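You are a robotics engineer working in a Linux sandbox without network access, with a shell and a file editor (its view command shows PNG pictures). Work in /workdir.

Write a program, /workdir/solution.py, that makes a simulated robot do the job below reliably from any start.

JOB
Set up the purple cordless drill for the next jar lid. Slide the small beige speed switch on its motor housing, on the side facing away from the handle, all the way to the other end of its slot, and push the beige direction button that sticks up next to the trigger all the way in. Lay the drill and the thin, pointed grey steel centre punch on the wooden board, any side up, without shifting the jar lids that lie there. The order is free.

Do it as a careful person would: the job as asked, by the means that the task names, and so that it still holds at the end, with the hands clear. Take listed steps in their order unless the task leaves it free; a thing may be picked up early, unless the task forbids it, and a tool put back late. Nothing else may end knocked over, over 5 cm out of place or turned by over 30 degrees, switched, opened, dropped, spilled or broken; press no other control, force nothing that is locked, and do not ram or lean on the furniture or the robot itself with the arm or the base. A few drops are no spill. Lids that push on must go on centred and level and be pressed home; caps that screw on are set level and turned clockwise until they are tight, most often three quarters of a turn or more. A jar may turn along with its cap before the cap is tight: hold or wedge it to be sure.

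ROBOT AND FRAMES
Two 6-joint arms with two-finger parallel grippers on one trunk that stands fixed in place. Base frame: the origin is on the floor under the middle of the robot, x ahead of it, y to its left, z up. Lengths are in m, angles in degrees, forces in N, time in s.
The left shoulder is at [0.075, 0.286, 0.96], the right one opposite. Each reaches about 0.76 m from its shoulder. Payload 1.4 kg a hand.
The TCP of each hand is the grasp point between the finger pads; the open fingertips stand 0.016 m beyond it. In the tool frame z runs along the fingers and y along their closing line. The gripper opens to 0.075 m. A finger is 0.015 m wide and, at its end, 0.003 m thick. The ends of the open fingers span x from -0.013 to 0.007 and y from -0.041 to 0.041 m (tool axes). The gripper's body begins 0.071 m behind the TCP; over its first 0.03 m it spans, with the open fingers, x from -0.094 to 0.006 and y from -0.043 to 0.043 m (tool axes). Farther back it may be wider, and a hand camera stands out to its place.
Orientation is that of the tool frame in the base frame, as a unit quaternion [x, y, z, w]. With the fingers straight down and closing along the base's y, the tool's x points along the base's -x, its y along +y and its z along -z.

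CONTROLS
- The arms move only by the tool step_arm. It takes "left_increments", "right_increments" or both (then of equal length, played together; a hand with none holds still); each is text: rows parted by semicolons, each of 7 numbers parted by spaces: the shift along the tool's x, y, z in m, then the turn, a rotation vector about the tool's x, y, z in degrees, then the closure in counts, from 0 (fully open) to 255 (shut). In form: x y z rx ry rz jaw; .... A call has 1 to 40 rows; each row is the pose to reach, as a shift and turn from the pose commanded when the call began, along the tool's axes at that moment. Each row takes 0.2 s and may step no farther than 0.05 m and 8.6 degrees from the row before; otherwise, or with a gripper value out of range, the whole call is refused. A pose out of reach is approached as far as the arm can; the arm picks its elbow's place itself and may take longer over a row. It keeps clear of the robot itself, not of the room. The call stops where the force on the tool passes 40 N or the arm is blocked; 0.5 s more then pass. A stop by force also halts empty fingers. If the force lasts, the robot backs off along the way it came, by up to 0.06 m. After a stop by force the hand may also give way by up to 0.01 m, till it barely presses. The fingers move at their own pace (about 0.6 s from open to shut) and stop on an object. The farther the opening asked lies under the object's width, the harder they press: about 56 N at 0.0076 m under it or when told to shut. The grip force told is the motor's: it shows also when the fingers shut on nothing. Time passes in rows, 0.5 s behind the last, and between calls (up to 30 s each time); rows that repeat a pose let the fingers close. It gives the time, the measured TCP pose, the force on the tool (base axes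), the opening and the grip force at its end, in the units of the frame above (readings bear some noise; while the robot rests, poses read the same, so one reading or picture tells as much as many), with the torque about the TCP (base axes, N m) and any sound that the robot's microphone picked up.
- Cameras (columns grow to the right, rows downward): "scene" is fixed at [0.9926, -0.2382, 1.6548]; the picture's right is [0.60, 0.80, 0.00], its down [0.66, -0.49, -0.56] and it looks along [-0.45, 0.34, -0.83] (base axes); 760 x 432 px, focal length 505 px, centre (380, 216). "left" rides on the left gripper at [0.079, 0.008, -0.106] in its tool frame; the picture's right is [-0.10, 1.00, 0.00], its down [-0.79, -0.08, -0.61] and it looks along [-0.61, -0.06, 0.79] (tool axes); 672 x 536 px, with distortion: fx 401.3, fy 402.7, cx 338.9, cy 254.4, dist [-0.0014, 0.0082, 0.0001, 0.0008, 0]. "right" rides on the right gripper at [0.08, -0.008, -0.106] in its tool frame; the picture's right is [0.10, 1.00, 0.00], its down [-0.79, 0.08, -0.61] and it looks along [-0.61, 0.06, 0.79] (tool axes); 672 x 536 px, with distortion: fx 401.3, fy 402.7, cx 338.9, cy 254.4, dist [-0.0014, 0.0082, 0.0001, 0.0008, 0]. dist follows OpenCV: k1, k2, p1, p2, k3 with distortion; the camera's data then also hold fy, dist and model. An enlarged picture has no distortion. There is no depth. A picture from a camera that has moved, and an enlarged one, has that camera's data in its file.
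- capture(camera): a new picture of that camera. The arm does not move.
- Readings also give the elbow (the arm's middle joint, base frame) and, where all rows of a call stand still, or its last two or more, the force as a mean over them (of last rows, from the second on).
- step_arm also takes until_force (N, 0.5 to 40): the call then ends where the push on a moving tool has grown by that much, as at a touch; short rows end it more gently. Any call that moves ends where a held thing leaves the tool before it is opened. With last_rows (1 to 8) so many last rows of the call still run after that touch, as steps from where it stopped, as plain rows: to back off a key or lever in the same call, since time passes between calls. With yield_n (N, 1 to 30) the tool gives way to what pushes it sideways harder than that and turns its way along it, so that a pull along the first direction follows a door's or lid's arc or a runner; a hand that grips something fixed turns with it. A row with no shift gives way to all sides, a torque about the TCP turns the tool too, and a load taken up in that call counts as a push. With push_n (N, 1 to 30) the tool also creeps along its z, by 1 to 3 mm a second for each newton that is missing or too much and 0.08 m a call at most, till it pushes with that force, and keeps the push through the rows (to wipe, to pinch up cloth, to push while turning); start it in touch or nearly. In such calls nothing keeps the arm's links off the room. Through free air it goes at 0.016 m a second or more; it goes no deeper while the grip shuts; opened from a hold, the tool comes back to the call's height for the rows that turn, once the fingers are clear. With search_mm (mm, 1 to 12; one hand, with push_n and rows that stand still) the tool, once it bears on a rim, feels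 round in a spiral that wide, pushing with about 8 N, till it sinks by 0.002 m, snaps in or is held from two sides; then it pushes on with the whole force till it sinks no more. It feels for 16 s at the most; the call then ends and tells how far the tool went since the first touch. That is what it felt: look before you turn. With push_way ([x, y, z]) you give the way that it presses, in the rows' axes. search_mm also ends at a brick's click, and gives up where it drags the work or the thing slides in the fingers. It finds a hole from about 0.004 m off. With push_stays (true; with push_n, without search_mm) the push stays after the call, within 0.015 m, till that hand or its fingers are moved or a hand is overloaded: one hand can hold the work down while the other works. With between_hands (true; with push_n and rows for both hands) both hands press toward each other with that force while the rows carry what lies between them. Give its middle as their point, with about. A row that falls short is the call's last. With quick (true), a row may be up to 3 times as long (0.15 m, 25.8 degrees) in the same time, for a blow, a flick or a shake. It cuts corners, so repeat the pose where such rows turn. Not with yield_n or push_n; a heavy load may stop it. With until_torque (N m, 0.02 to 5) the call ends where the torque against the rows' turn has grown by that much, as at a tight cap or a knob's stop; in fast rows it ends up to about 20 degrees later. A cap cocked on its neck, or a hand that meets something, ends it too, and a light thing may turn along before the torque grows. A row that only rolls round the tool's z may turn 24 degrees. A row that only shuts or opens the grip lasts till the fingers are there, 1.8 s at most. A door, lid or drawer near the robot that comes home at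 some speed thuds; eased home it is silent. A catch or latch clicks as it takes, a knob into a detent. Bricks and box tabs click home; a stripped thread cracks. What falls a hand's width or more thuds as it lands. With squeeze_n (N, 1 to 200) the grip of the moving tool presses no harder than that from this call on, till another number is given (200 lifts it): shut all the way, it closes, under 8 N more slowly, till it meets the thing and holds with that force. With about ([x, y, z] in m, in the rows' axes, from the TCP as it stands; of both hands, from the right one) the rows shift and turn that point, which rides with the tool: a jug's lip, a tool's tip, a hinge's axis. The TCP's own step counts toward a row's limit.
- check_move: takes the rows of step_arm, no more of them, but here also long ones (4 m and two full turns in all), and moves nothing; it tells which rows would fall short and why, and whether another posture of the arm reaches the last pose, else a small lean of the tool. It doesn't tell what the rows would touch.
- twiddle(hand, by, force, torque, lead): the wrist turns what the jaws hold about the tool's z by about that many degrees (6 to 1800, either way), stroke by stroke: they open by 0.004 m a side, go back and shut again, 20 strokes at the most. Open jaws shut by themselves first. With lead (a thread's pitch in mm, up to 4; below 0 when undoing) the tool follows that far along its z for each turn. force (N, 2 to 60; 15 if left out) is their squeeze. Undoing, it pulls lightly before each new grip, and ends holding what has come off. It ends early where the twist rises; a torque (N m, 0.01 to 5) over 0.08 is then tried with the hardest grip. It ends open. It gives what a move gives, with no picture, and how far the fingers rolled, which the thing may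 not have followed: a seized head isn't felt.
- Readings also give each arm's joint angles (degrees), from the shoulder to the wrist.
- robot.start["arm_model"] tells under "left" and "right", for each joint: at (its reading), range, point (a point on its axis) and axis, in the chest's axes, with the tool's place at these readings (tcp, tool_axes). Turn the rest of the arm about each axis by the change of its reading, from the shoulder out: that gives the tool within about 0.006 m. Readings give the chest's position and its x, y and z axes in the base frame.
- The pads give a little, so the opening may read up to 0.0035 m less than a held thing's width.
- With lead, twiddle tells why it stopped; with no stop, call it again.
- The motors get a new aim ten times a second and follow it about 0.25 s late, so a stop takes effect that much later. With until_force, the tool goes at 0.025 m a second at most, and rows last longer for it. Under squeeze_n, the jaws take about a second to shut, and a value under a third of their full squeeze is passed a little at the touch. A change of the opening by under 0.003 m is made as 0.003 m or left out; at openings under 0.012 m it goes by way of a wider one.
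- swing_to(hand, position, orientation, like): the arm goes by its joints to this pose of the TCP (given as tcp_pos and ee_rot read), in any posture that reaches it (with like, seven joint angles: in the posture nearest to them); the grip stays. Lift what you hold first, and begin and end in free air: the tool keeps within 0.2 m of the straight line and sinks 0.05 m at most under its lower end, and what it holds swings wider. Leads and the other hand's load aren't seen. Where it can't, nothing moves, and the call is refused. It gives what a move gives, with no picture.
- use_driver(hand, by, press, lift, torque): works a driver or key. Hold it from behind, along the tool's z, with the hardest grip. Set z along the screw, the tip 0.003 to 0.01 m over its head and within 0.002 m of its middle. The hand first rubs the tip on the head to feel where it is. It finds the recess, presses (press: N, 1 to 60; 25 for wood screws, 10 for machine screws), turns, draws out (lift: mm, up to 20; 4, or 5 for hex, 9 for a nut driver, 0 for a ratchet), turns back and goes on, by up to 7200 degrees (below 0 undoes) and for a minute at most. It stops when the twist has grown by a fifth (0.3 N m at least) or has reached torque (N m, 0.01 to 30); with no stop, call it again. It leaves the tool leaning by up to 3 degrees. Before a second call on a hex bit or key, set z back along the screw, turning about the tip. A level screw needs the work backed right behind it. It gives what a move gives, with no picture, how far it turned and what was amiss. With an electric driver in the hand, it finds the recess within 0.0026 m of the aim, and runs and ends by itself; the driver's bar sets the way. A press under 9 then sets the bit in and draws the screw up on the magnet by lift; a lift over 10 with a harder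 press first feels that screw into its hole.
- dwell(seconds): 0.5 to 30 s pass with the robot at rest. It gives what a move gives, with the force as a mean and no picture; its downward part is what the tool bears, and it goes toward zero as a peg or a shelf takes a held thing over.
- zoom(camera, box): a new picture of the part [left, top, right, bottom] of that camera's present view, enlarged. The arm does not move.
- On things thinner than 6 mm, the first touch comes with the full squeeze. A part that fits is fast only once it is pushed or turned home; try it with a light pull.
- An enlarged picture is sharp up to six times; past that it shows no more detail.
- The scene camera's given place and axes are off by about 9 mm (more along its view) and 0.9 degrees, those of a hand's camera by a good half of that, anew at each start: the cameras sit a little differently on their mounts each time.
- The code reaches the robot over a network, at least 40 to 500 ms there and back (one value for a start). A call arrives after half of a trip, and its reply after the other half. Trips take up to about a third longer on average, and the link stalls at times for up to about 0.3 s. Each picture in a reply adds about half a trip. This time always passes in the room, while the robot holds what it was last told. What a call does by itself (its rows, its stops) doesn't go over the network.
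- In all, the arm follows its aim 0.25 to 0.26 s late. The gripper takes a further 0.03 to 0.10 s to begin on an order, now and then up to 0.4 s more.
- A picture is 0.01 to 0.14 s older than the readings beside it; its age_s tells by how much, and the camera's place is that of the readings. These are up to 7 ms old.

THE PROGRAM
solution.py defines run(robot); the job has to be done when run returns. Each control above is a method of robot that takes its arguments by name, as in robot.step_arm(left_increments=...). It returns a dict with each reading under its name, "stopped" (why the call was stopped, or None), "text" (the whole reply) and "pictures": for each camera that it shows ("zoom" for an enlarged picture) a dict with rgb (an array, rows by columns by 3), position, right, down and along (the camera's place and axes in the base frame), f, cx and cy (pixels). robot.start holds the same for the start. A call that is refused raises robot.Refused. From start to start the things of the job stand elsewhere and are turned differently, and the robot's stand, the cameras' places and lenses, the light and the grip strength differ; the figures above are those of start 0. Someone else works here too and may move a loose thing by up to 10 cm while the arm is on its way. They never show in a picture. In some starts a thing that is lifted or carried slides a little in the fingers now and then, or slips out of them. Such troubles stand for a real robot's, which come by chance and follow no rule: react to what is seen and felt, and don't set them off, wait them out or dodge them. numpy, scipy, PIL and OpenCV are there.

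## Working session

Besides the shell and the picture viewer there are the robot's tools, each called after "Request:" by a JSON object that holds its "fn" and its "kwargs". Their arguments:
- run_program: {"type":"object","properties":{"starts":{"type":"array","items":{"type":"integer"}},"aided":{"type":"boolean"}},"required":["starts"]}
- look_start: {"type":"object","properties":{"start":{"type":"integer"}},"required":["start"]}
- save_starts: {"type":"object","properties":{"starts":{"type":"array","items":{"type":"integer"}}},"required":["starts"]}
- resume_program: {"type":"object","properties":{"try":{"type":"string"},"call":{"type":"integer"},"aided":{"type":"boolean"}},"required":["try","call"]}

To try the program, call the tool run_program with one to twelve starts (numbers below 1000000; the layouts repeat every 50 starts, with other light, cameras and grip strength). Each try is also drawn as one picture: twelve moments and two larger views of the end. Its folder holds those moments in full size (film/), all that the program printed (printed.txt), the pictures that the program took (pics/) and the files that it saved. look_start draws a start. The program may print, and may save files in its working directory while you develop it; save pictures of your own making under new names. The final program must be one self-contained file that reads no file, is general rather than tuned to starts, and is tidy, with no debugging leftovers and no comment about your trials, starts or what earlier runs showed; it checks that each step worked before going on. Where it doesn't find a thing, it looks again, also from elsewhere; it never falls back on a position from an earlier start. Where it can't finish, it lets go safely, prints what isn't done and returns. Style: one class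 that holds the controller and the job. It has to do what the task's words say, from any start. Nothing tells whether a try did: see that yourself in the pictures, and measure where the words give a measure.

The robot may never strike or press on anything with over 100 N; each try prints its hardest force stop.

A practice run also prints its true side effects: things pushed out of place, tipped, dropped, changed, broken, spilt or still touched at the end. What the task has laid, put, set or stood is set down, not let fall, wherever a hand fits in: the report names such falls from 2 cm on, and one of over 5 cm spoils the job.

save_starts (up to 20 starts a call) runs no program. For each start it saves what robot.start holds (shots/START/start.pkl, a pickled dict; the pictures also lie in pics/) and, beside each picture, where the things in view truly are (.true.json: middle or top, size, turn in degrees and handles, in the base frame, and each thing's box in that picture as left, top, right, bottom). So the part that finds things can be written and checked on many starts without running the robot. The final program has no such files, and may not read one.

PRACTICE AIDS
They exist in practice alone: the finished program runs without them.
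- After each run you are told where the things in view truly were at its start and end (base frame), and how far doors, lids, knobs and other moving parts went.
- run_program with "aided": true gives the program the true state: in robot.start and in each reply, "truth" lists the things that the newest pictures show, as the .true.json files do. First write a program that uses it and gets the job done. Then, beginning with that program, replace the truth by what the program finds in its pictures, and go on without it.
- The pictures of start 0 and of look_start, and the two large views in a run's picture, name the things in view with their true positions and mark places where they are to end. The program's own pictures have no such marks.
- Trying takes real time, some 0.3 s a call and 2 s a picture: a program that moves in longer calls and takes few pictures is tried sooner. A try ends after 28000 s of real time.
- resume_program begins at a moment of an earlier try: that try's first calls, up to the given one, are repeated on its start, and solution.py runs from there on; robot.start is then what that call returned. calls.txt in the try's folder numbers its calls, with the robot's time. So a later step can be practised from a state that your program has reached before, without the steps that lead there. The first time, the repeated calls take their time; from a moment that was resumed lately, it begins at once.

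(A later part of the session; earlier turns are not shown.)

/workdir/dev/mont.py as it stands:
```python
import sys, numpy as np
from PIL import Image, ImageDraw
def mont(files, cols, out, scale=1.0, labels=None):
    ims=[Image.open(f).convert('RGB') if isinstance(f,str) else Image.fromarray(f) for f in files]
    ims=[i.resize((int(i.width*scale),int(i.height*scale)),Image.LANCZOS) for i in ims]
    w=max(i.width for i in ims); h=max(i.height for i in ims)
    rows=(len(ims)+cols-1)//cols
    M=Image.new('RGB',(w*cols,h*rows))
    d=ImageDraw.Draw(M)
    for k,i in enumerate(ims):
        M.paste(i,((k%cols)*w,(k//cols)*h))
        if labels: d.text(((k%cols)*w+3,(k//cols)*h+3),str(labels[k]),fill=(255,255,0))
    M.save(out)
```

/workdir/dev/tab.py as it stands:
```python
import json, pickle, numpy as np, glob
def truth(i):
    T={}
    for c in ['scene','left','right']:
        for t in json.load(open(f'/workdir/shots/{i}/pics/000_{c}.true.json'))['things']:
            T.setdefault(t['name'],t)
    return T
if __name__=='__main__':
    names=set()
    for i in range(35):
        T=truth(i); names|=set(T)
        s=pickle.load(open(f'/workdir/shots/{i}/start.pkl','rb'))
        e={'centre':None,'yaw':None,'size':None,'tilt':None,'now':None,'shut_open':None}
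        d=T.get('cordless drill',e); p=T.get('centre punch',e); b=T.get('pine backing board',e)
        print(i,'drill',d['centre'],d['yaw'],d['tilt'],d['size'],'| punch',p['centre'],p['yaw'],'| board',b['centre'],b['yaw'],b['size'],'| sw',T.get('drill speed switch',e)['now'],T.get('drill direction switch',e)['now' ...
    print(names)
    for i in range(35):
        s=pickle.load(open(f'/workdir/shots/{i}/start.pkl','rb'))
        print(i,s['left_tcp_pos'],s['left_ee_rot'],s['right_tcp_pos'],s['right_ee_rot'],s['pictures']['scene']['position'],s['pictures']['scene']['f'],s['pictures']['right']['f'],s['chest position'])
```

```bash
cd /workdir/dev && cat src/e_find.py z_debug.py lib.py
```

```text
# ----------------------------------------------------------------------- finding things in a wide view

CELL = 0.004
MAP_ORIGIN = np.array([-0.1, -0.8])
MAP = MAP_ORIGIN + CELL * np.moveaxis(np.indices((300, 400)), 0, -1)


def cells_of(points):
    index = np.round((points[..., :2] - MAP_ORIGIN) / CELL).astype(np.int32)
    return np.clip(index[..., 0], 0, MAP.shape[0] - 1), np.clip(index[..., 1], 0, MAP.shape[1] - 1)


def map_points(height):
    return np.dstack([MAP, np.full(MAP.shape[:2], height)])


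def area_under(*bodies):
    """The cells of the map under convex bodies, each given by its corners."""
    area = np.zeros(MAP.shape[:2], np.uint8)
    for corners in bodies:
        cv2.fillConvexPoly(area, cv2.convexHull(np.stack(cells_of(corners)[::-1], -1)), 1)
    return area > 0


def distance_to(area):
    return CELL * cv2.distanceTransform((~area).astype(np.uint8), cv2.DIST_L2, cv2.DIST_MASK_PRECISE).clip(0, 500)


def top_view(view, height):
    """The tints of the map's cells against the table's own, and which cells are in sight."""
    pixels = project(view, map_points(height))
    tints, seen = tints_at(view, pixels, 0.5), in_sight(view, pixels)
    pale = tints[seen & (np.abs(tints[..., 2]) < 0.35)]
    if len(pale) < 100:
        return tints, np.zeros_like(seen)
    return tints - np.median(pale[pale[:, 0] >= np.percentile(pale[:, 0], 40)], axis=0), seen


def window_mean(image, half_length, half_width, yaw):
    """The mean of a map over a turned rectangle round each cell."""
    count = int(np.hypot(half_length, half_width) / CELL) + 1
    local = (CELL * (np.moveaxis(np.indices((2 * count + 1,) * 2), 0, -1) - count)) @ turn(Z, yaw)[:2, :2]
    kernel = np.clip(([half_length, half_width] - np.abs(local)) / CELL + 0.5, 0, 1).prod(-1)
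    return cv2.filter2D(image.astype(np.float32), -1, kernel / kernel.sum(), borderType=cv2.BORDER_CONSTANT)


def peaks(score, least, apart):
    """The cells where a map of scores has its peaks, the highest first."""
    tops = (score >= ndimage.maximum_filter(score, int(2 * apart / CELL) + 1)) & (score > least)
    cells = []
    for cell in sorted(map(tuple, np.argwhere(tops)), key=lambda cell: -score[cell]):
        if all(length(MAP[cell] - MAP[other]) > apart for other in cells):
            cells.append(cell)
    return cells


def edge_margin(board, points):
    """How far inside the board's outline points lie."""
    return (BOARD_HALF - np.abs((points - spot(board)) @ board[:3, :2])).min(-1)


def resting_place(view, board, point, rise):
    """Where a point seen in a view lies, if it is rise above the board or the table."""
    on_board = on_level(view.eye, point, BOARD_TOP + rise)
    if board is not None and edge_margin(board, on_board) > 0:
        return on_board
    return on_level(view.eye, point, TABLE_TOP + rise)


def ground_of(pose, half_height):
    return "wood" if pose[2, 3] - half_height > TABLE_TOP + BOARD_THICKNESS / 2 else "table"


def camera_correction(view):
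    """How the camera truly stands against its given place, from the robot's platform and mast."""
    said = shift(*view.eye)
    seen = fit(view, moved_parts(inverse(said), [PLATFORM, MAST]), said, (40, 30, 20, 14, 10, 6, 4, 3),
               (0.009, 0.009, 0.009, 0.01, 0.01, 0.01), step=0.01)
    return said @ inverse(seen.pose) if seen.quality > 0.5 else identity()


def fit_board(view, guess):
    return fit(view, BOARD, guess, (25, 18, 12, 8, 6, 4, 3), (0.05, 0.05, 0.008, 0.012, 0.012, 0.3), step=0.005)


def find_board(view):
    """The board's top: a wooden rectangle with something else all round it."""
    tints, seen = top_view(view, BOARD_TOP - 0.01)
    wood = np.clip((tints[..., 2] - 0.3) / 0.15, -1, 1) * seen
    yaws = np.arange(0, 180, 6)
    scores = []
    for yaw in yaws:
        inner, outer = BOARD_HALF + 0.01, BOARD_HALF + 0.04
        rim = window_mean(wood, *outer, yaw) * outer.prod() - window_mean(wood, *inner, yaw) * inner.prod()
        inside, outside = window_mean(wood, *BOARD_HALF, yaw), -rim / (outer.prod() - inner.prod())
        scores.append(np.maximum(inside, 0) * np.maximum(outside, 0))
    for cell in peaks(np.max(scores, 0), 0.1, 0.1)[:3]:
        centre = on_level(view.eye, np.r_[MAP[cell], BOARD_TOP - 0.01], BOARD_TOP)
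        found = fit_board(view, flat(*centre, yaws[np.argmax(scores, 0)[cell]]))
        if found.quality > 0.55 and found.seen > 0.45:
            return flat(*on_level(view.eye, spot(found.pose), BOARD_TOP), yaw_of(found.pose))
    return None


def find_lids(view, board):
    """The middles of the jar lids on the board: white discs in dark bands."""
    height = BOARD_TOP + 0.85 * LID_HEIGHT
    tints, seen = top_view(view, height)
    on_board = (edge_margin(board, on_level(view.eye, map_points(height), BOARD_TOP)) > 0.003) & seen
    if not on_board.any():
        return []
    wood = np.median(tints[on_board], axis=0)
    bare = (tints[..., 2] < 0.4 * wood[2]) & on_board
    banded = window_mean(bare & (tints[..., 0] < -0.45), LID_RADIUS, LID_RADIUS, 0) > 0.03
    white = window_mean((tints[..., 2] < 0.17 * wood[2]) & on_board, 0.025, 0.025, 0) > 0.2
    disc = cv2.getStructuringElement(cv2.MORPH_ELLIPSE, (int(2 * LID_RADIUS / CELL) + 1,) * 2)
    filled = cv2.filter2D(bare.astype(np.float32), -1, disc / disc.sum())
    return [np.r_[MAP[cell], BOARD_TOP] for cell in peaks(filled, 0.45, 1.7 * LID_RADIUS) if white[cell] and banded[cell]]


def find_drill(view, board):
    """The drill, by its outline near something purple."""
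    height = TABLE_TOP + 0.05
    tints, seen = top_view(view, height)
    purple = window_mean(np.clip(tints[..., 1] - 0.6 * np.abs(tints[..., 2] + 0.2) - 0.1, 0, 0.2) * seen, 0.04, 0.04, 0)
    for cell in peaks(purple, 0.01, 0.15)[:3]:
        middle = resting_place(view, board, np.r_[MAP[cell], height], 0.05) - (0.05 - DRILL_HALF_HEIGHT) * UP
        guesses = flat(*middle, np.arange(0, 360, 10)) @ shift(y=-0.03)
        ground = ground_of(guesses[0], DRILL_HALF_HEIGHT)
        starts = search(view, DRILL, guesses, level_shifts(0.08, 0.008), 0.008, ground)[:3]
        found = max((fit(view, DRILL, start, (14, 10, 8, 6, 4, 3, 2), (0.03, 0.03, 0.008, 0.04, 0.04, 0.3), ground, 0.004)
                     for start in starts), key=lambda result: result.quality)
        if found.quality > 0.5 and found.seen > 0.5:
            return flat(*on_level(view.eye, spot(found.pose), middle[2]), yaw_of(found.pose))
    return None


def punch_guesses(view, board):
    """Poses of thin, dark, colourless bars of about the punch's length within reach, the likeliest first."""
    height = TABLE_TOP + PUNCH_HALF_HEIGHT
    tints, seen = top_view(view, height)
    round_about = np.dstack([ndimage.median_filter(tints[::2, ::2, k], 7) for k in range(3)])
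    round_about = cv2.resize(round_about, tints.shape[1::-1])
    darker, cooler = (round_about - tints)[..., 0], (round_about - tints)[..., 2]
    on_wood = np.clip(round_about[..., 2] / 0.5, 0, 1)
    colour = np.abs(tints[..., 1]) + np.abs(tints[..., 2]) * (1 - on_wood)
    bar = np.clip((1 - on_wood) * darker + on_wood * cooler, 0, 0.5) * (colour < 0.45) * seen
    yaws = np.arange(0, 180, 7.5)
    scores = [window_mean(bar, 0.038, 0.005, yaw) - 2 * window_mean(bar, 0.075, 0.03, yaw) for yaw in yaws]
    reachable = np.any([length(MAP - arm_base(hand)[:2]) < 0.72 for hand in HANDS], 0) & (MAP[..., 0] > 0.1)
    return [flat(*resting_place(view, board, np.r_[MAP[cell], height], PUNCH_HALF_HEIGHT), yaws[np.argmax(scores, 0)[cell]])
            for cell in peaks(np.max(scores, 0) * reachable, 0.06, 0.05)]


def punch_likeness(view, pose, ground):
    """How much a pose shows a punch: a plain, dark shank and a sharply edged point, with even ground all round."""
    points, normals, _, _ = contour(view, PUNCH, pose, 0.0015, ground)
    blur = 0.0003 / pixel_size(view, spot(pose))
    lines = project(view, points[:, None] + normals[:, None] * np.arange(-0.0015, 0.0101, 0.0005)[:, None])
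    tints, seen = tints_at(view, lines, blur) * TINT_WEIGHTS, in_sight(view, lines).all(1)
    x, y, _ = apply(inverse(pose), points).T
    stretches = [(side * y > 0) & (np.abs(x - middle) < half)
                 for middle, half in ((0, 0.026), (0.052, 0.012)) for side in (1, -1)] + [x < -0.03, x > 0.064]
    if not all((stretch & seen).any() for stretch in stretches[:4]):
        return 0.0
    around = np.array([np.median(tints[stretch & seen, -9:].mean(1), 0) for stretch in stretches if (stretch & seen).any()])
    edges = length(tints[:, 2:7] - tints[:, :5]).max(1)
    point = np.mean([min(np.median(edges[stretch & seen]) / 0.3, 1) for stretch in stretches[2:4]])
    top = np.dstack(np.broadcast_arrays(np.arange(-22, 25, 1.5), np.arange(-3, 3.1, 1.5)[:, None], 4)) / 1000
    shank = tints_at(view, project(view, apply(pose, top)), blur) * TINT_WEIGHTS
    lettering = min(np.abs(np.diff(shank[..., 0], axis=1)).mean() / 0.08, 1)
    toward_ground = unit((np.array(TINTS[ground]) - TINTS["steel"]) * TINT_WEIGHTS)
    contrast = around @ toward_ground - np.percentile(shank @ toward_ground, 30)
    sides = np.clip(contrast[:4] / max(contrast.max(), 0.4), 0, 1).reshape(2, 2).min(1).sum()
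    unevenness = np.sort(length(around - np.median(around, 0)))[-2:].mean() / max(np.median(contrast), 0.5)
    return (sides + point - lettering - min(unevenness, 1)) / 3


def fit_punch(view, guess, radius):
    """The punch near a guess, with its point at either end."""
    ground = ground_of(guess, PUNCH_HALF_HEIGHT)
    guesses = guess @ turn(Z, np.arange(-12, 13, 3))
    start = search(view, PUNCH[:1], guesses, level_shifts(radius, 0.002), 0.002, ground, 0.003)[0]
    shank = fit(view, PUNCH[:1], start, (3, 2, 1.5, 1, 1), (0.01, 0.01, 0.002, 0.01, 0.01, 0.2), ground, 0.001)
    end, along = combinations((0, 180), np.arange(-0.01, 0.011, 0.002))
    poses = shank.pose @ turn(Z, end) @ shift(x=along)
    qualities = np.array([punch_likeness(view, pose, ground) for pose in poses]) - 5 * np.abs(along)
    return SimpleNamespace(pose=poses[qualities.argmax()], seen=shank.seen, quality=qualities.max())


def bare_table(view):
    """Which cells of the map show the bare table top, and which are in sight."""
    tints, seen = top_view(view, TABLE_TOP)
    brightness, purple, warmth = np.moveaxis(tints, -1, 0)
    bright = (brightness > -1.0) & (brightness > ndimage.grey_closing(brightness, 13) - 0.45)
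    return seen & bright & (np.abs(purple) < 0.15) & (np.abs(warmth) < 0.22), seen


def table_outline(bare):
    """The convex area that the largest patch of bare table spans."""
    labels, count = ndimage.label(ndimage.binary_opening(bare, iterations=4))
    if not count:
        return np.zeros_like(bare)
    return area_under(MAP[labels == 1 + np.bincount(labels.ravel())[1:].argmax()])


# ------------------------------------------------------------------------ measuring in a hand's view


def fit_fingertips(view, tool):
    """Where the open fingertips are seen, against where the hand's camera should see them."""
    parts = gripper_parts(FULL_OPENING)
    across = np.arange(-0.014, 0.0141, 0.001)
    shifts = np.c_[tuple(combinations(across, across, np.arange(-0.02, 0.0201, 0.002)))] @ view.axes.T
    start = search(view, parts, [tool], shifts, 0.0012, step=0.002)[0]
    return fit(view, parts, start, (2, 1.5, 1, 0.7, 0.7), (0.01, 0.01, 0.01, 1e-5, 1e-5, 1e-5), step=0.0007)


def fit_drill_near(view, guess, radius):
    """The drill near a guess. A fit can stick with one end of the outline met, so a poor one is rocked about each end."""
    ground = ground_of(guess, DRILL_HALF_HEIGHT)

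    def best_fit(starts):
        return max((fit(view, DRILL_BODY, start, (6, 5, 4, 3, 2, 1.5, 1, 1), (0.02, 0.02, 0.02, 0.06, 0.06, 0.15), ground)
                    for start in starts), key=lambda result: result.quality)

    rise, yaw = combinations((0, -0.01, 0.01), (0, -6, 6))
    best = best_fit([guess, *search(view, DRILL_BODY, guess @ flat(0, 0, rise, yaw), level_shifts(radius, 0.004), 0.004, ground)[:2]])
    rocking = np.array([end @ turn(axis, angle) @ inverse(end) for end in shift(0, [0.06, -0.1], 0.03)
                        for axis in (X, Y, Z) for angle in (-4, 4)])
    for _ in range(2):
        if best.quality < 0.52:
            best = best_fit([best.pose, *(best.pose @ rocking)])
    return best


def beigeness(view, drill, points):
    """How beige, as against purple, rows of points on the drill (in mm) look; nan where they are hidden."""
    pixels = project(view, apply(drill, points / 1000))
    tints = tints_at(view, pixels, 1.0)
    return np.where(in_sight(view, pixels), tints[..., 2] - tints[..., 1], np.nan)


def button_sticks_up(view, drill):
    """Whether anything beige shows at the direction button, which sinks into the housing when it is in."""
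    x, y = np.meshgrid(np.linspace(2.5, 9, 6), np.linspace(26.5, 31, 4))
    button, housing = (beigeness(view, drill, np.dstack([x + aside, y, np.full_like(x, 21.5)])) for aside in (0, -16))
    if np.isnan(button).any() or np.isnan(housing).all():
        raise RuntimeError("can't see the direction button")
    return np.mean(button - np.nanmedian(housing) > 0.3) > 0.25


def switch_position(view, drill):
    """How far (mm) the speed switch is from the front end of its slot."""
    x, z = np.meshgrid(np.arange(-10, 29.6, 0.5), (-3, 0, 3))
    profile = beigeness(view, drill, np.dstack([x, np.full_like(x, 92.1), z])).mean(0)
    places = np.arange(-3, SWITCH_TRAVEL + 3.1, 0.25)
    on_plate = np.abs(x[0] - (14.2 - places[:, None])) < 8
    contrast = [np.nanmean(profile[on]) - np.nanmean(profile[~on]) for on in on_plate]
    if np.isnan(profile).mean() > 0.2 or max(contrast) < 0.3:
        raise RuntimeError("can't see the speed switch")
    return places[np.argmax(contrast)]




# ===== development only =====
import pickle, time, traceback
np.set_printoptions(precision=3, suppress=True, linewidth=170)
_LOG = open('detail.txt', 'w'); _N = [0]; _DATA = []
def _d(*a): print(*a, file=_LOG, flush=True)
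def _mm(v): return np.round(np.asarray(v) * 1000).astype(int)
def _truth(o):
    T = {t['name']: t for t in o.get('truth', [])}
    f = lambda n: (T[n].get('now') if 'now' in T[n] else (list(_mm(T[n]['centre']).tolist()), T[n].get('yaw'), T[n].get('tilt'))) if n in T else None
    return ' '.join(f'{k}={f(n)}' for k, n in (('D', 'cordless drill'), ('P', 'centre punch'), ('B', 'pine backing board'), ('sw', 'drill speed switch'), ('bt', 'drill direction switch'), ('tr', 'drill trigger')) if n in T)
class _Robot:
    def __init__(s, r): s.r = r; s.start = r.start; s.Refused = r.Refused; s.last = None
    def step_arm(s, **k):
        _N[0] += 1; o = s.r.step_arm(**k); s.k = k; return o
    def capture(s, **k):
        _N[0] += 1; s.last = o = s.r.capture(**k); _d('  #', _N[0], 'capture', k['camera'], _truth(o)); return o
    def zoom(s, **k):
        _N[0] += 1; return s.r.zoom(**k)
def _over(view, parts, pose, name):
    im = (255 * (view.rgb / 255.) ** 0.7).astype(np.uint8); im[view.hidden > 0] = im[view.hidden > 0] // 2 + np.array([50, 0, 0], np.uint8)
    for ps, po in zip(parts, pose):
        for u in project(view, contour(view, ps, po, 4 * pixel_size(view, spot(po)), 'table')[0]): cv2.circle(im, (int(round(u[0])), int(round(u[1]))), 0, (0, 255, 0), -1)
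    cv2.imwrite(name, im[..., ::-1])
def _wrap(owner, name, after=None, before=None):
    f = owner[name] if isinstance(owner, dict) else getattr(owner, name)
    def g(*a, **k):
        if before: before(*a, **k)
        try: r = f(*a, **k)
        except RuntimeError:
            if name == 'move': after(None, *a, **k)
            raise
        if after: after(r, *a, **k)
        return r
    owner.__setitem__(name, g) if isinstance(owner, dict) else setattr(owner, name, g)
def _moved(r, j, ways, stride):
    o = j.readings
    for h, w in ways.items():
        _d('  #', _N[0], h[0], 'at', _mm(spot(j.tool(h))), 'err', _mm(spot(j.tool(h) - w[-1])), np.degrees(spin_of(inverse(w[-1]) @ j.tool(h))).round().astype(int), 'F', o[h + '_force'], 'w', o[h + '_width'], o['stopped'] or '', 'REACH' if 'out of reach' in o['text'] else '', o.get('sound') or '')
def _fitted(thing):
    def after(r, view, guess, radius):
        _d('  fit', thing.name, 'q %.2f seen %.2f' % (r.quality, r.seen), 'moved', _mm(spot(r.pose - guess)), np.degrees(spin_of(r.pose @ inverse(guess))).round(1), 'at', _mm(spot(r.pose)))
        _over(view, [thing.parts], [r.pose], f'o{_N[0]:03d}.jpg'); _DATA.append((_N[0], thing.name, {**vars(view), 'blurs': {}, 'rgb': None}, guess, r.pose))
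    return after
def _surveyed(r, j):
    s = j.scene; _d('SURVEY', [(n, _mm(spot(p)).tolist(), round(yaw_of(p))) for n, p in [('B', s.board), *s.poses.items()]], 'lids', len(s.lids))
    im = np.full(MAP.shape[:2] + (3,), 60, np.uint8); im[s.support[TABLE_TOP] > -0.03] = 150; im[s.bare & (s.support[TABLE_TOP] > -0.03)] = 220; im[s.clutter] = (90, 90, 255); im[footprint(BOARD, s.board)] = (60, 120, 170)
    im[discs(s.lids, LID_RADIUS)] = 255; im[area_under(PLATFORM.corners)] = 0; im[footprint(DRILL, s.poses['drill'])] = (200, 0, 130); im[footprint(PUNCH, s.poses['punch'])] = 0
    cv2.imwrite(f'map{_N[0]:03d}.png', im[::-1, ::-1])
def _say(*a): print(f'[{_N[0]}]', *a); _d('==', *a)
def _carry(j, c): _say('carry', c.thing.name, c.hand, f'G{c.grip.heading:.0f} s{c.grip.side:.0f} t{c.route[0,4]:.0f}>{c.route[3,4]:.0f} up{1000*(c.route[2,2]-c.route[3,2]):.0f} c{c.cost:.0f} to', _mm(spot(c.goal)), round(yaw_of(c.goal)))
_wrap(DrillJob, 'move', _moved); _wrap(DrillJob, 'survey', _surveyed); _wrap(DrillJob, 'carry', before=_carry)
for _n in ('press_button', 'slide_switch'): _wrap(DrillJob, _n, before=lambda j, n=_n: _say(n))
for _n in ('touch_down', 'travel', 'withdraw', 'bear'): _wrap(DrillJob, _n, before=lambda j, *a, n=_n: _d(' ', n, *(a[1:] if n == 'bear' else ())))
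for _t in (DRILL_THING, PUNCH_THING): _wrap(_t, 'fit', _fitted(_t))
_wrap(globals(), 'fit_fingertips', lambda r, v, t: (_d('  tips q %.2f' % r.quality, (spot(inverse(t) @ r.pose) * 1000).round(1)), _over(v, [gripper_parts(0.075)], [r.pose], f'o{_N[0]:03d}.jpg')))
_wrap(globals(), 'button_sticks_up', lambda r, *a: _d('  button up', r)); _wrap(globals(), 'switch_position', lambda r, *a: _d('  switch', r))
_wrap(globals(), 'fit_punch', lambda r, v, g, *a: _d('  punch? q %.2f seen %.2f' % (r.quality, r.seen), _mm(spot(r.pose))))
_wrap(globals(), 'fit_board', lambda r, v, g: _d('  board q %.2f seen %.2f' % (r.quality, r.seen), _mm(spot(r.pose - g))))
def run(robot):
    j = DrillJob(_Robot(robot)); t0 = time.process_time()
    try: j.run()
    except Exception: traceback.print_exc(file=sys.stdout)
    print('calls', _N[0], 'cpu', round(time.process_time() - t0)); pickle.dump(_DATA, open('data.pkl', 'wb'))
import sys
import glob,pickle,json,time,os
for _f in sorted(glob.glob('/workdir/dev/src/[a-y]_*.py')): exec(compile(open(_f).read(),_f,'exec'))
np.set_printoptions(precision=3,suppress=True,linewidth=170)
from mont import mont
from tab import truth
def shot(i): return pickle.load(open(f'/workdir/shots/{i}/start.pkl','rb'))
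def tpose(t,key='centre'): return flat(*t[key],t['yaw'])
def draw(view,items,scale=1,g=0.7):
    im=(255*(view.rgb/255.)**g).astype(np.uint8); im[view.hidden>0]=im[view.hidden>0]//2+np.array([60,0,0],np.uint8)
    im=cv2.resize(im,None,fx=scale,fy=scale,interpolation=cv2.INTER_CUBIC)
    for parts,pose in items:
        P=contour(view,parts,pose,3*pixel_size(view,spot(pose))/scale*1.3,'table')[0]
        for u in (project(view,P)+.5)*scale-.5: cv2.circle(im,(int(round(u[0])),int(round(u[1]))),0 if scale<2 else 1,(0,255,0),-1)
    return im
def loadpic(path):
    d=json.load(open(path[:-4]+'.json')); d=d.get('camera',d) if isinstance(d.get('camera'),dict) else d
    d['rgb']=np.ascontiguousarray(cv2.imread(path)[...,::-1]); return d
import re
def handpics(run):
    N=[int(l.split()[1]) for l in open(f'/workdir/runs/{run}/detail.txt') if re.search('capture (left|right)',l)]
    F=[f for f in sorted(glob.glob(f'/workdir/runs/{run}/pics/*.png'))[3:] if f.endswith(('left.png','right.png'))]
    return dict(zip(N,F))
def looks(run):
    H=handpics(run)
    for n,name,v,guess,pose in pickle.load(open(f'/workdir/runs/{run}/data.pkl','rb')):
        v=SimpleNamespace(**v); v.rgb=loadpic(H[n])['rgb']; yield n,name,v,guess,pose
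def zooms(run):
    """(call, zoom view, quality logged, guess xyz, true punch centre)"""
    L=open(f'/workdir/runs/{run}/detail.txt').read().split('\n')
    F=sorted(glob.glob(f'/workdir/runs/{run}/pics/*.png'),key=lambda f:int(os.path.basename(f).split('_')[0]))[3:]
    C=camera_correction(make_view(loadpic([f for f in F if 'scene' in f][0]),identity())); Z=iter([f for f in F if 'zoom' in f]); cam=None; P=None
    for l in L:
        if 'capture' in l:
            cam=l.split()[3]; n=int(l.split()[1]); m=re.search(r'P=\(\[(.*?)\], (.*?),',l)
            if m: P=flat(*np.array(eval(m[1]))/1000,float(m[2]))@shift(x=0.017)@turn(Z_,180)
        if 'punch?' in l and cam=='scene':
            yield n,next(Z),C,float(l.split()[2]),np.array([float(x) for x in l.split('[')[1].strip(']').split()])/1000,P
Z_=2
def punchset():
    for f in sorted(glob.glob('/workdir/dev/punchset/*.pkl')):
        d,g,real,P=pickle.load(open(f,'rb')); d['rgb']=cv2.imdecode(d['rgb'],1); d['hidden']=cv2.imdecode(d['hidden'],0)
        yield os.path.basename(f)[:-4],SimpleNamespace(**d),g,real,P
```

```bash
cd /workdir/dev && cat src/f_plan.py
```

```text
# ---------------------------------------------------------------------------------- ways to handle them

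STANDOFF = 0.1  # a hand lines up this far back along its fingers
FINGERTIP = np.array([0.0, 0.0, 0.016])
HANDLE_YAW = 78.0


def make_grip(point, heading, pinch, tilts, costs, hanging, side=0.0):
    """A way to hold a thing: the fingers' pinch lies on its point.

    The thing can pivot about the closing line, so it may be taken and set down at any of the tilts.
    In the air it hangs as if it had been taken at the tilt called hanging.
    """
    return SimpleNamespace(point=np.array(point), heading=heading, pinch=np.array(pinch), side=side,
                           tilts=np.array(tilts, float), costs=np.array(costs, float), hanging=hanging)


def tool_of(grip, stance):
    """The tool's pose for a stance: the pinch's x, y and z, the heading and the tilt."""
    x, y, z, heading, tilt = np.moveaxis(np.asarray(stance), -1, 0)
    return shift(x, y, z) @ pointing(heading, tilt, grip.side) @ shift(*-grip.pinch)


def stance_of(grip, pose, tilt):
    return np.r_[apply(pose, grip.point), yaw_of(pose) + grip.heading, tilt]


def tool_on(grip, tilt):
    """The tool's pose in the frame of the thing that it grips."""
    return tool_of(grip, stance_of(grip, identity(), tilt))


def on_handle(along):
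    return apply(flat(-0.0035, 0.0007, 0, HANDLE_YAW), [along, 0, 0])


def pressing_tools():
    """Poses of the shut fingers on top of the direction button, in the drill's frame, and their costs."""
    heading, tilt = combinations(np.arange(0, 360, 45), (0, 10, 20))
    aim = shift(0.0064, 0.0278 - 0.0016 * np.abs(np.sin(np.radians(heading))), 0.0257)
    return aim @ pointing(heading, tilt) @ shift(-0.0002 * tilt, 0, -FINGERTIP[2]), tilt / 15


def sliding_tools(way):
    """Poses in the drill's frame with the fingers' sloped edge on the housing, to push the switch that way along x."""
    swing, lean = combinations((0, -15, 15), (0, -15, 15))
    aim = shift(0.0097 - 0.0235 * way, 0.0885, 0)
    return aim @ pointing(swing - 90, 40, lean) @ shift(0.0123, 0, -0.0082), (np.abs(swing) + np.abs(lean)) / 12


FROM_MOTOR = make_grip(on_handle(-0.032), HANDLE_YAW - 180, (-0.006, 0, 0.001), (0, 10, 20, 30, 38),
                       (0, 0, 0.3, 0.8, 2), hanging=-8)
FROM_BATTERY = make_grip(on_handle(-0.023), HANDLE_YAW, (-0.005, 0, 0.002), (20, 28, 35, 42, 48),
                         (1.2, 0.5, 0, 0.5, 3), hanging=52)
COLLAR_GRIPS = [make_grip((0.059, 0.0605, 0), heading, (-0.002, 0, 0.004), [tilt], [(side / 12)**2 + tilt / 40], tilt, side)
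                for heading, tilts in ((180, (10, 20, 30, 38)), (0, (0, 15)))
                for tilt, side in zip(*combinations(tilts, (0, -10, 10, -16, 16)))]
DRILL_THING = SimpleNamespace(
    name="drill", parts=DRILL, fit=fit_drill_near, least_quality=0.4, half_height=DRILL_HALF_HEIGHT, weight=10.5, mass_centre=np.array([0.015, 0.01, 0]),
    opening=FULL_OPENING, held_width=(0.034, 0.056), middle=np.zeros(3), droop=10.0, check_lift=0.0,
    feet=np.array([(-40, 60, 0), (35, 60, 0), (-40, -102, 0), (28, -102, 0)]) / 1000,
    balls=np.array([(-40, 60, 0, 31), (0, 60, 0, 33), (40, 60, 0, 30), (85, 60, 0, 19), (0, 5, 0, 26), (-12, -40, 0, 25),
                    (-24, -100, 0, 34), (12, -100, 0, 34)] + [(x, 60, 0, 8) for x in range(115, 210, 15)]) / 1000,
    grips=[FROM_MOTOR, FROM_BATTERY])
PUNCH_THING = SimpleNamespace(
    name="punch", parts=PUNCH, fit=fit_punch, least_quality=0.22, half_height=PUNCH_HALF_HEIGHT, weight=0.5, mass_centre=np.zeros(3),
    opening=0.036, held_width=(0.005, 0.016), middle=np.array([0.017, 0, 0]), droop=0.0, check_lift=0.014,
    feet=np.array([(-34, 0, 0), (60, 0, 0)]) / 1000,
    balls=np.array([(x, 0, 0, 7) for x in range(-28, 65, 15)]) / 1000,
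    grips=[make_grip((0.003, 0, -PUNCH_HALF_HEIGHT), heading, FINGERTIP + (0.006 * np.sign(tilt), 0, 0), [tilt],
                     [abs(tilt) / 25 + (side / 12)**2], tilt, side)
           for heading, tilt, side in zip(*combinations((0, 180), (-22, -10, 0, 15, 30, 38), (0, -12, 12, -24, 24)))])

# ----------------------------------------------------------------------------------------------- planning

HOPELESS = 60.0  # the cost from which a plan isn't tried
CARRY_COST = 3.0


def risk(slack, scale):
    """The cost of having only so much room to spare."""
    return 3 * np.exp(np.minimum(-slack / scale, 3)) + 15 * (slack < 0)


def prism(area, top, bottom=0.0, pad=0.0):
    return SimpleNamespace(distance=distance_to(area), top=top, bottom=bottom, pad=pad)


def discs(centres, radius):
    return np.any([length(MAP - np.asarray(centre)[:2]) < radius for centre in centres] + [MAP[..., 0] > np.inf], 0)


def footprint(parts, pose):
    return area_under(*(apply(pose, part.corners) for part in parts))


def fixed_obstacles():
    return {"table": prism(np.ones(MAP.shape[:2], bool), TABLE_TOP),
            "platform": prism(area_under(PLATFORM.corners), PLATFORM.corners[:, 2].max(), pad=0.012,
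                              bottom=PLATFORM.corners[:, 2].min()),
            "posts": prism(discs([arm_base(hand) for hand in HANDS] + [MAST.corners.mean(0)], 0.055), 2.0, BOARD_TOP)}


def obstacles_in(scene):
    """Everything that a hand or a carried thing could hit, as named upright prisms."""
    drill, punch = scene.poses["drill"], scene.poses["punch"]
    return {**fixed_obstacles(),
            "clutter": prism(scene.clutter, TABLE_TOP + 0.022),
            "board": prism(footprint(BOARD, scene.board), BOARD_TOP),
            "lids": prism(discs(scene.lids, LID_RADIUS), BOARD_TOP + LID_HEIGHT, pad=0.008),
            "drill": prism(footprint([part for part in DRILL if part is not BIT], drill), drill[2, 3] + DRILL_HALF_HEIGHT),
            "drill bit": prism(footprint([BIT], drill), drill[2, 3] + 0.004),
            "punch": prism(footprint(PUNCH, punch), punch[2, 3] + PUNCH_HALF_HEIGHT)}


def make_scene(earlier, views, board, drill, punch):
    """All that planning needs to know of the table. Lids that were seen earlier may be hidden now."""
    lids = [lid for view in views for lid in find_lids(view, board)]
    if earlier.board is not None:
        board = board @ turn(Z, 180 * (board[:3, 0] @ earlier.board[:3, 0] < 0))
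        lids += [apply(board @ inverse(earlier.board), lid) for lid in earlier.lids]
    lids = [lid for count, lid in enumerate(lids) if all(length(lid - other) > 1.5 * LID_RADIUS for other in lids[:count])]
    bare = seen = behind_things = False
    for view in views:
        things = copy.copy(view)
        things.hidden = np.zeros_like(view.hidden)
        for parts, pose in ((DRILL, drill), (PUNCH, punch), (BOARD, board)):
            hide_parts(things, parts, pose, 3)
        covered = sample(things.hidden, project(view, map_points(TABLE_TOP))) > 0
        bare_here, seen_here = bare_table(view)
        bare, seen, behind_things = bare | bare_here, seen | seen_here & ~covered, behind_things | covered
    table = table_outline(bare | behind_things & ~seen)
    shaded = distance_to(footprint(DRILL, drill) | footprint(BOARD, board)) < 0.025
    clutter = ndimage.binary_erosion(table, iterations=3) & seen & ~bare & ~shaded
    scene = SimpleNamespace(board=board, lids=lids, poses={"drill": drill, "punch": punch}, failures=earlier.failures,
                            bare=bare, clutter=ndimage.binary_opening(clutter, np.ones((2, 2))),
                            support={TABLE_TOP: distance_to(~table) - 0.03,
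                                     BOARD_TOP: edge_margin(board, map_points(BOARD_TOP)) - 0.008})
    scene.obstacles = obstacles_in(scene)
    return scene


def without(scene, thing):
    """The scene as it will be once a thing is out of the way."""
    scene = copy.copy(scene)
    scene.obstacles = {name: obstacle for name, obstacle in scene.obstacles.items() if not name.startswith(thing.name)}
    return scene


def all_but(scene, thing):
    return list(without(scene, thing).obstacles.values())


def above(obstacles, level):
    return [obstacle for obstacle in obstacles if obstacle.top > level + 0.002]


def clearance(obstacles, balls, from_above=False):
    """The least gap between sets of balls and obstacles, in space or as seen from above."""
    cells, z = cells_of(balls), balls[..., 2]
    gap = np.full(z.shape, np.inf)
    for obstacle in obstacles:
        rise = 0 if from_above else np.maximum(np.maximum(z - obstacle.top, obstacle.bottom - z), 0)
        gap = np.minimum(gap, np.hypot(obstacle.distance[cells], rise) - obstacle.pad)
    return (gap - balls[..., 3]).min(-1)


def reach_risk(hand, tools):
    joints, stretch = solve_joints(hand, tools)
    room = np.minimum(joints - JOINT_LOW, JOINT_HIGH - joints).min(-1)
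    return risk(stretch - 0.002, 0.008) + risk(room - 1, 5) + HOPELESS * ((stretch < 0) | (room < 0))


def approach_risk(scene, hand, tools, opening, obstacles, lift=0.0):
    """The cost of bringing a hand to poses along its fingers. Poses where it has failed cost more."""
    back = tools @ shift(z=-STANDOFF)
    total = np.maximum(reach_risk(hand, tools), reach_risk(hand, back))
    open_ = total < HOPELESS
    balls = hand_balls(opening)
    stages = (shift(z=lift) @ tools[open_], tools[open_] @ shift(z=-STANDOFF / 2), back[open_])
    total[open_] += risk(np.min([clearance(obstacles, moved_balls(stage, balls)) for stage in stages], 0), 0.01)
    for failed in scene.failures[hand]:
        apart = length(spot(tools) - spot(failed)) / 0.05 + length(tools[..., :3, 2] - failed[:3, 2]) / 0.3
        total += 4 * np.exp(-apart - length(tools[..., :3, 0] - failed[:3, 0]))
    return total


def grip_risks(scene, thing, hand, grip, poses):
    """The cost of gripping a thing at each of its poses, with each tilt."""
    tools = poses[..., None, :, :] @ np.array([tool_on(grip, tilt) for tilt in grip.tilts])
    return grip.costs + approach_risk(scene, hand, tools, thing.opening, all_but(scene, thing), thing.check_lift)


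def level_under(thing, poses):
    return np.where(poses[..., 2, 3] - thing.half_height > TABLE_TOP + BOARD_THICKNESS / 2, BOARD_TOP, TABLE_TOP)


def goal_risk(scene, thing, poses):
    """The cost of leaving a thing at poses. Best is the middle of the board, toward its end without lids."""
    lids = np.sign(sum(apply(inverse(scene.board), lid)[0] for lid in scene.lids))
    local = apply(inverse(scene.board) @ poses, thing.middle)[..., :2] + (0.05 * lids, 0)
    margin = ((0.13, 0.11) - np.abs(local)).min(-1)
    on_board = (level_under(thing, poses) == BOARD_TOP) & (edge_margin(scene.board, apply(poses, thing.feet)).min(-1) > -0.01)
    return np.where(on_board, 8 * np.exp(-np.maximum(margin, 0) / 0.015) - 400 * np.minimum(margin, 0), np.inf)


def resting_risk(scene, thing, level, poses, reserved=()):
    support = scene.support[level][cells_of(apply(poses, thing.feet))].min(-1)
    gap = clearance(above(all_but(scene, thing), level) + list(reserved), moved_balls(poses, thing.balls), True)
    return risk(support, 0.012) + risk(gap, 0.016)


def resting_places(scene, thing, level, reserved=()):
    """Poses in which a thing can lie on the table or the board, and what each costs."""
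    if level == BOARD_TOP:
        x, y, yaw = combinations(np.arange(-0.18, 0.181, 0.012), np.arange(-0.108, 0.109, 0.012), np.arange(0, 360, 10))
        poses = scene.board @ flat(x, y, thing.half_height, yaw)
    else:
        x, y, yaw = combinations(np.arange(0.24, 0.68, 0.02), np.arange(-0.4, 0.41, 0.02), np.arange(0, 360, 12))
        poses = flat(x, y, level + thing.half_height, yaw)
    poses = poses[scene.support[level][cells_of(apply(poses, thing.feet))].min(-1) > 0]
    costs = resting_risk(scene, thing, level, poses, reserved)
    return poses[costs < 10], costs[costs < 10]


def goal_places(scene, thing, reserved=()):
    poses, costs = resting_places(scene, thing, BOARD_TOP, reserved)
    costs = costs + goal_risk(scene, thing, poses)
    return poses[costs < 25], costs[costs < 25]


def hanging_poses(thing, grip, tools):
    """How a thing hangs in the fingers at these tool poses: level across, and with its front end drooping."""
    pivot = flat(*grip.point, HANDLE_YAW)
    droop = pivot @ turn(X, [0.0, thing.droop]) @ inverse(pivot)
    return (tools @ inverse(tool_on(grip, grip.hanging)))[..., None, :, :] @ droop


def route_ends(option, goal, set_tilt):
    """The first and the last stance of a carry, with headings that the wrist can turn between."""
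    ends = np.array([stance_of(option.grip, option.start, option.take_tilt), stance_of(option.grip, goal, set_tilt)])
    bearings = np.degrees(np.arctan2(*(ends[:, :2] - arm_base(option.hand)[:2]).T[::-1]))
    ends[:, 3] = bearings + (ends[:, 3] - bearings + 180) % 360 - 180
    return ends


def plan_route(scene, thing, hand, grip, first, last):
    """The lowest safe way to carry a thing from one stance to another: its cost and four stances."""
    lift, lead, swing = combinations(np.arange(0.03, 0.15, 0.012), (0, 0.15, 0.3), (0, 0.5, 1))
    risen = first + lead[:, None] * (last - first)
    risen[:, 4] += swing * (grip.tilts[np.abs(grip.tilts - grip.hanging).argmin()] - risen[:, 4])
    over = np.tile(last, (len(lift), 1))
    risen[:, 2] = over[:, 2] = max(first[2], last[2]) + lift
    corners = np.stack(np.broadcast_arrays(first, risen, over, last), 1)
    levels = [stance[2] - grip.point[2] - thing.half_height for stance in (first, last)]
    obstacles = all_but(scene, thing)
    legs = ((np.linspace(0.25, 0.75, 3), above(obstacles, levels[0] + 0.004), 0.008),
            (np.linspace(0, 1, 11), obstacles, 0.012), (np.array([0.5]), above(obstacles, levels[1] + 0.004), 0.008))
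    total = 12 * lift + 3 * lead + 0.2 * swing
    reach = np.zeros(len(lift))
    for leg, (shares, near, scale) in enumerate(legs):
        tools = tool_of(grip, corners[:, leg, None] + shares[:, None] * np.diff(corners, axis=1)[:, leg, None])
        load = moved_balls(hanging_poses(thing, grip, tools), thing.balls)
        gap = np.minimum(clearance(near, load).min(-1), clearance(near, moved_balls(tools, hand_balls(thing.held_width[1]))))
        over_lids = clearance([scene.obstacles["lids"]], load, True).min((1, 2)) < 0
        total = total + risk(gap.min(1), scale) + 0.1 * thing.weight * over_lids
        reach = np.maximum(reach, reach_risk(hand, tools).max(1))
    total = total + reach
    return total.min(), corners[total.argmin()]


def carry_options(scene, thing, grips, start, goals):
    """For each hand and grip that can take a thing at start: the cost of setting it down at each goal."""
    options = []
    for hand in HANDS:
        for grip in grips:
            taking = grip_risks(scene, thing, hand, grip, start)
            if taking.min() < HOPELESS:
                options.append(SimpleNamespace(thing=thing, hand=hand, grip=grip, start=start, cost=taking.min(),
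                                               take_tilt=grip.tilts[taking.argmin()]))
    options = sorted(options, key=lambda option: option.cost)[:16]
    for option in options:
        setting = grip_risks(scene, thing, option.hand, option.grip, goals)
        option.costs, option.set_tilts = CARRY_COST + option.cost + setting.min(-1), option.grip.tilts[setting.argmin(-1)]
    return options


def make_carry(option, goal, route, load, cost):
    return SimpleNamespace(thing=option.thing, hand=option.hand, grip=option.grip, goal=goal, route=route, load=load, cost=cost)


def with_route(scene, option, goals, index):
    """The whole carry of an option to one of its goals."""
    cost, route = plan_route(scene, option.thing, option.hand, option.grip,
                             *route_ends(option, goals[index], option.set_tilts[index]))
    return make_carry(option, goals[index], route, option.thing.weight, option.costs[index] + cost)


def best_carry(scene, thing, start, goals, goal_costs, tries):
    """The best carry of a thing to any of the goals, with the goal's cost counted in; None if there is none."""
    ranked = [(option.costs[index] + goal_costs[index], option, index) for option in carry_options(scene, thing, thing.grips, start, goals)
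              for index in np.argsort(option.costs + goal_costs)[:3 * tries:3]]
    best = None
    for least, option, index in sorted(ranked, key=lambda item: item[0])[:2 * tries]:
        if least < (HOPELESS if best is None else best.cost):
            carry = with_route(scene, option, goals, index)
            carry.cost += goal_costs[index]
            if carry.cost < (HOPELESS if best is None else best.cost):
                best = carry
    return best


def press_risks(scene, hand, drills):
    tools, costs = pressing_tools()
    return costs + approach_risk(scene, hand, drills[..., None, :, :] @ tools, 0.0, all_but(scene, DRILL_THING))


def slide_risks(scene, hand, drills, way):
    tools, costs = sliding_tools(way)
    return costs + np.maximum(*(approach_risk(scene, hand, drills[..., None, :, :] @ shift(x=way * past) @ tools, 0.0,
                                              all_but(scene, DRILL_THING)) for past in (0.0, 0.04)))


def hold_risks(scene, hand, drills):
    return grip_risks(scene, DRILL_THING, hand, FROM_BATTERY, drills)


def plan_press(scene, drill):
    costs = np.array([press_risks(scene, hand, drill) for hand in HANDS])
    hand, index = np.unravel_index(costs.argmin(), costs.shape)
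    return SimpleNamespace(hand=HANDS[hand], tool=pressing_tools()[0][index], cost=costs.min())


def plan_slide(scene, drill, way):
    """Which hand holds the drill down, and how, while the other slides the switch."""
    plans = []
    grip = FROM_BATTERY
    holds, slides = np.array([tool_on(grip, tilt) for tilt in grip.tilts]), sliding_tools(way)[0]
    for hand in HANDS:
        holder = arm_balls(OTHER[hand], drill @ holds, DRILL_THING.held_width[1])[:, None]
        gap = np.minimum(*(ball_gap(holder, arm_balls(hand, drill @ slides @ shift(z=-back), 0.0)) for back in (0, STANDOFF)))
        costs = hold_risks(scene, OTHER[hand], drill)[:, None] + slide_risks(scene, hand, drill, way) + risk(gap - 0.015, 0.015)
        hold, slide = np.unravel_index(costs.argmin(), costs.shape)
        plans.append(SimpleNamespace(hand=hand, hold_tilt=grip.tilts[hold], index=slide, tool=slides[slide], cost=costs.min()))
    return min(plans, key=lambda plan: plan.cost)


def plan_carries(scene, start, press, slide_way):
    """Where to work on a drill that lies at start, and where to leave it.

    The plan's first is the carry to the work spot and its last the carry from there to the board;
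    either is None if it isn't needed. press and slide_way tell what work is left.
    """
    thing = DRILL_THING
    goals, goal_costs = goal_places(scene, thing)
    table, table_costs = resting_places(scene, thing, TABLE_TOP)
    board, board_costs = resting_places(scene, thing, BOARD_TOP)
    spots = np.concatenate([start[None], table, board[::3]])
    options = carry_options(scene, thing, thing.grips, start, spots)
    arriving = np.min([option.costs for option in options] + [np.full(len(spots), np.inf)], 0)
    resting = np.r_[0, table_costs, board_costs[::3]]
    costs = np.r_[0, arriving[1:]] + resting
    staying = goal_risk(scene, thing, spots)

    def add(more):
        open_ = np.flatnonzero(costs < HOPELESS / 2)
        costs[costs >= HOPELESS / 2] = np.inf
        costs[open_] += more(open_)

    def leaving(index):
        ways = [CARRY_COST + grip_risks(scene, thing, hand, grip, spots[index]).min(-1)
                + (grip_risks(scene, thing, hand, grip, goals).min(-1) + goal_costs).min(initial=np.inf)
                for hand in HANDS for grip in thing.grips]
        return np.minimum(np.min(ways, 0), staying[index])

    if slide_way:
        add(lambda index: np.minimum(*(hold_risks(scene, OTHER[hand], spots[index]).min(-1)
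                                       + slide_risks(scene, hand, spots[index], slide_way).min(-1) for hand in HANDS)))
    if press:
        add(lambda index: np.minimum(*(press_risks(scene, hand, spots[index]).min(-1) for hand in HANDS)))
    add(leaving)

    best = SimpleNamespace(cost=2 * HOPELESS)
    for index in [0] + spread_out(spots, costs, 10):
        plan = SimpleNamespace(spot=spots[index], first=None, last=None, cost=resting[index])
        if costs[index] >= best.cost:
            continue
        if index:
            plan.first = min((with_route(scene, option, spots, index) for option in options), key=lambda carry: carry.cost)
            plan.cost += plan.first.cost
        plan.cost += plan_slide(scene, plan.spot, slide_way).cost if slide_way else 0
        plan.cost += plan_press(scene, plan.spot).cost if press else 0
        last = best_carry(scene, thing, plan.spot, goals, goal_costs, 3)
        if last is not None and last.cost < staying[index]:
            plan.last = last
        plan.cost += plan.last.cost if plan.last else staying[index]
        best = min(best, plan, key=lambda plan: plan.cost)
    return best


def drags(scene, work_left):
    """A few short drags of the drill by its collar, to where it is easier to take or better to leave."""
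    thing, start = DRILL_THING, scene.poses["drill"]
    level, collar = float(level_under(thing, start)), shift(*COLLAR_GRIPS[0].point)
    x, y, yaw = combinations(np.arange(-0.1, 0.101, 0.02), np.arange(-0.1, 0.101, 0.02), np.arange(-45, 46, 15))
    shares = np.linspace(0, 1, 5)[:, None]
    ways = shift(shares * x, shares * y) @ start @ collar @ turn(Z, shares * yaw) @ inverse(collar)
    resting = resting_risk(scene, thing, level, ways)
    costs = CARRY_COST + 10 * np.hypot(x, y) + np.abs(yaw) / 30 + np.maximum(resting.max(0) - resting[0], resting[-1])
    goals = ways[-1]
    taking = np.min([grip_risks(scene, thing, hand, grip, goals).min(-1) for hand in HANDS for grip in thing.grips], 0)
    after = np.minimum(CARRY_COST + 2 * taking, np.inf if work_left else goal_risk(scene, thing, goals))
    options = carry_options(scene, thing, COLLAR_GRIPS, start, goals)
    found = []
    for index in spread_out(goals, costs + after + np.min([option.costs for option in options], 0), 3) if options else []:
        option = min(options, key=lambda option: option.costs[index])
        route = route_ends(option, goals[index], option.take_tilt).repeat(2, 0)
        found.append(make_carry(option, goals[index], route, 0.0, costs[index] + option.costs[index] - CARRY_COST))
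    return found


def plan_drill(scene, press, slide_way):
    """The best plan for the drill; its first may also be a drag."""
    best = plan_carries(scene, scene.poses["drill"], press, slide_way)
    for drag in drags(scene, press or slide_way) if best.cost > 7 * (1 + press + abs(slide_way)) else []:
        plan = plan_carries(scene, drag.goal, press, slide_way)
        plan.first, plan.cost = drag, plan.cost + drag.cost
        best = min(best, plan, key=lambda plan: plan.cost)
    if best.cost >= 2 * HOPELESS:
        raise RuntimeError("found no way to handle the drill")
    return best


def spread_out(poses, costs, count):
    """The indices of the cheapest poses that differ from one another."""
    costs, chosen = costs.copy(), []
    while len(chosen) < count and np.isfinite(costs.min()):
        chosen.append(costs.argmin())
        costs[length((poses - poses[chosen[-1]])[:, :3] @ [0.15, 0, 0, 1]) + length(spot(poses - poses[chosen[-1]])) < 0.06] = np.inf
    return chosen


def plan_punch(scene, drill_plan):
    """The carry of the punch to a place on the board that the drill and the hands on it won't need."""
    needed = [drill_plan.spot] + ([drill_plan.last.goal] if drill_plan.last else [])
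    area = np.any([footprint(DRILL, pose) | discs(apply(pose, [on_handle(-0.03), (0.02, 0.09, 0)]), 0.04)
                   for pose in needed if level_under(DRILL_THING, pose) == BOARD_TOP], 0)
    goals, costs = goal_places(scene, PUNCH_THING, [prism(area, BOARD_TOP, pad=0.006)])
    cheapest = np.argsort(costs)[:1500]
    carry = best_carry(scene, PUNCH_THING, scene.poses["punch"], goals[cheapest], costs[cheapest], 4)
    if carry is None:
        raise RuntimeError("found no way to carry the punch")
    return carry


def plan_travel(scene, hand, start, goal, opening, other_arm):
    """Tool poses that take a free hand from start to goal: by its joints, and lifted over what is in the way."""
    shares = np.linspace(0, 1, 17)
    first, last = solve_joints(hand, np.array([start, goal]))[0]
    lift, pull = combinations((0, 0.03, 0.06, 0.1, 0.15), (0, 0.1, 0.2))
    hump = np.clip(4 * np.minimum(shares, 1 - shares), 0, 1)
    tools = joint_frames(hand, first + shares[:, None] * (last - first))[-1]
    offsets = pull[:, None, None] * (arm_base(hand) - spot(tools)) * (1, 1, 0) + lift[:, None, None] * UP
    ways = shift(*np.moveaxis(hump[:, None] * offsets, -1, 0)) @ tools
    inner = ways[:, 1:-1]
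    gap = np.minimum(clearance(scene.obstacles.values(), moved_balls(inner, hand_balls(opening))),
                     ball_gap(arm_balls(hand, inner, opening), other_arm))
    costs = (risk(gap, 0.02) + reach_risk(hand, inner)).mean(1) + 2 * lift + pull
    return np.concatenate([ways[costs.argmin(), 1:-1], goal[None]])


def parking_poses(hand, eye):
    """Tool poses beside the robot, first those in which the arm hides the least of the table from eye."""
    heading, radius = combinations(OUTWARD[hand] * np.arange(40, 116, 15), (0.24, 0.3))
    tools = shift(*arm_base(hand)[:2], 1.03) @ turn(Z, heading) @ shift(x=radius) @ FINGERS_DOWN
    shadows = on_level(eye, arm_balls(hand, tools, FULL_OPENING)[..., :3], TABLE_TOP)
    hiding = np.exp(-(length(shadows[..., :2] - (0.5, 0)) / 0.45)**4).sum(1)
    return tools[np.argsort(hiding + np.abs(np.abs(heading) - 70) / 50 + reach_risk(hand, tools))]


def poses_before_bare_table(scene, hand):
    """Tool poses in which a hand's camera sees its open fingertips against bare table, the best first."""
    x, y, heading = combinations(np.arange(0.22, 0.55, 0.04), np.arange(-0.5, 0.51, 0.04), np.arange(-90, 91, 30))
    tools = shift(x, y, 0.92) @ pointing(heading, 0)
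    behind = on_level(apply(tools, HAND_CAMERA)[:, None], apply(tools, hand_balls(FULL_OPENING)[:4, :3]), TABLE_TOP)
    costs = risk(distance_to(~scene.bare)[cells_of(behind)].min(1) - 0.02, 0.02) + length(spot(tools) - arm_base(hand))
    costs += reach_risk(hand, tools) + risk(clearance(scene.obstacles.values(), moved_balls(tools, hand_balls(FULL_OPENING))), 0.02)
    return tools[spread_out(tools, costs, 4)]
```

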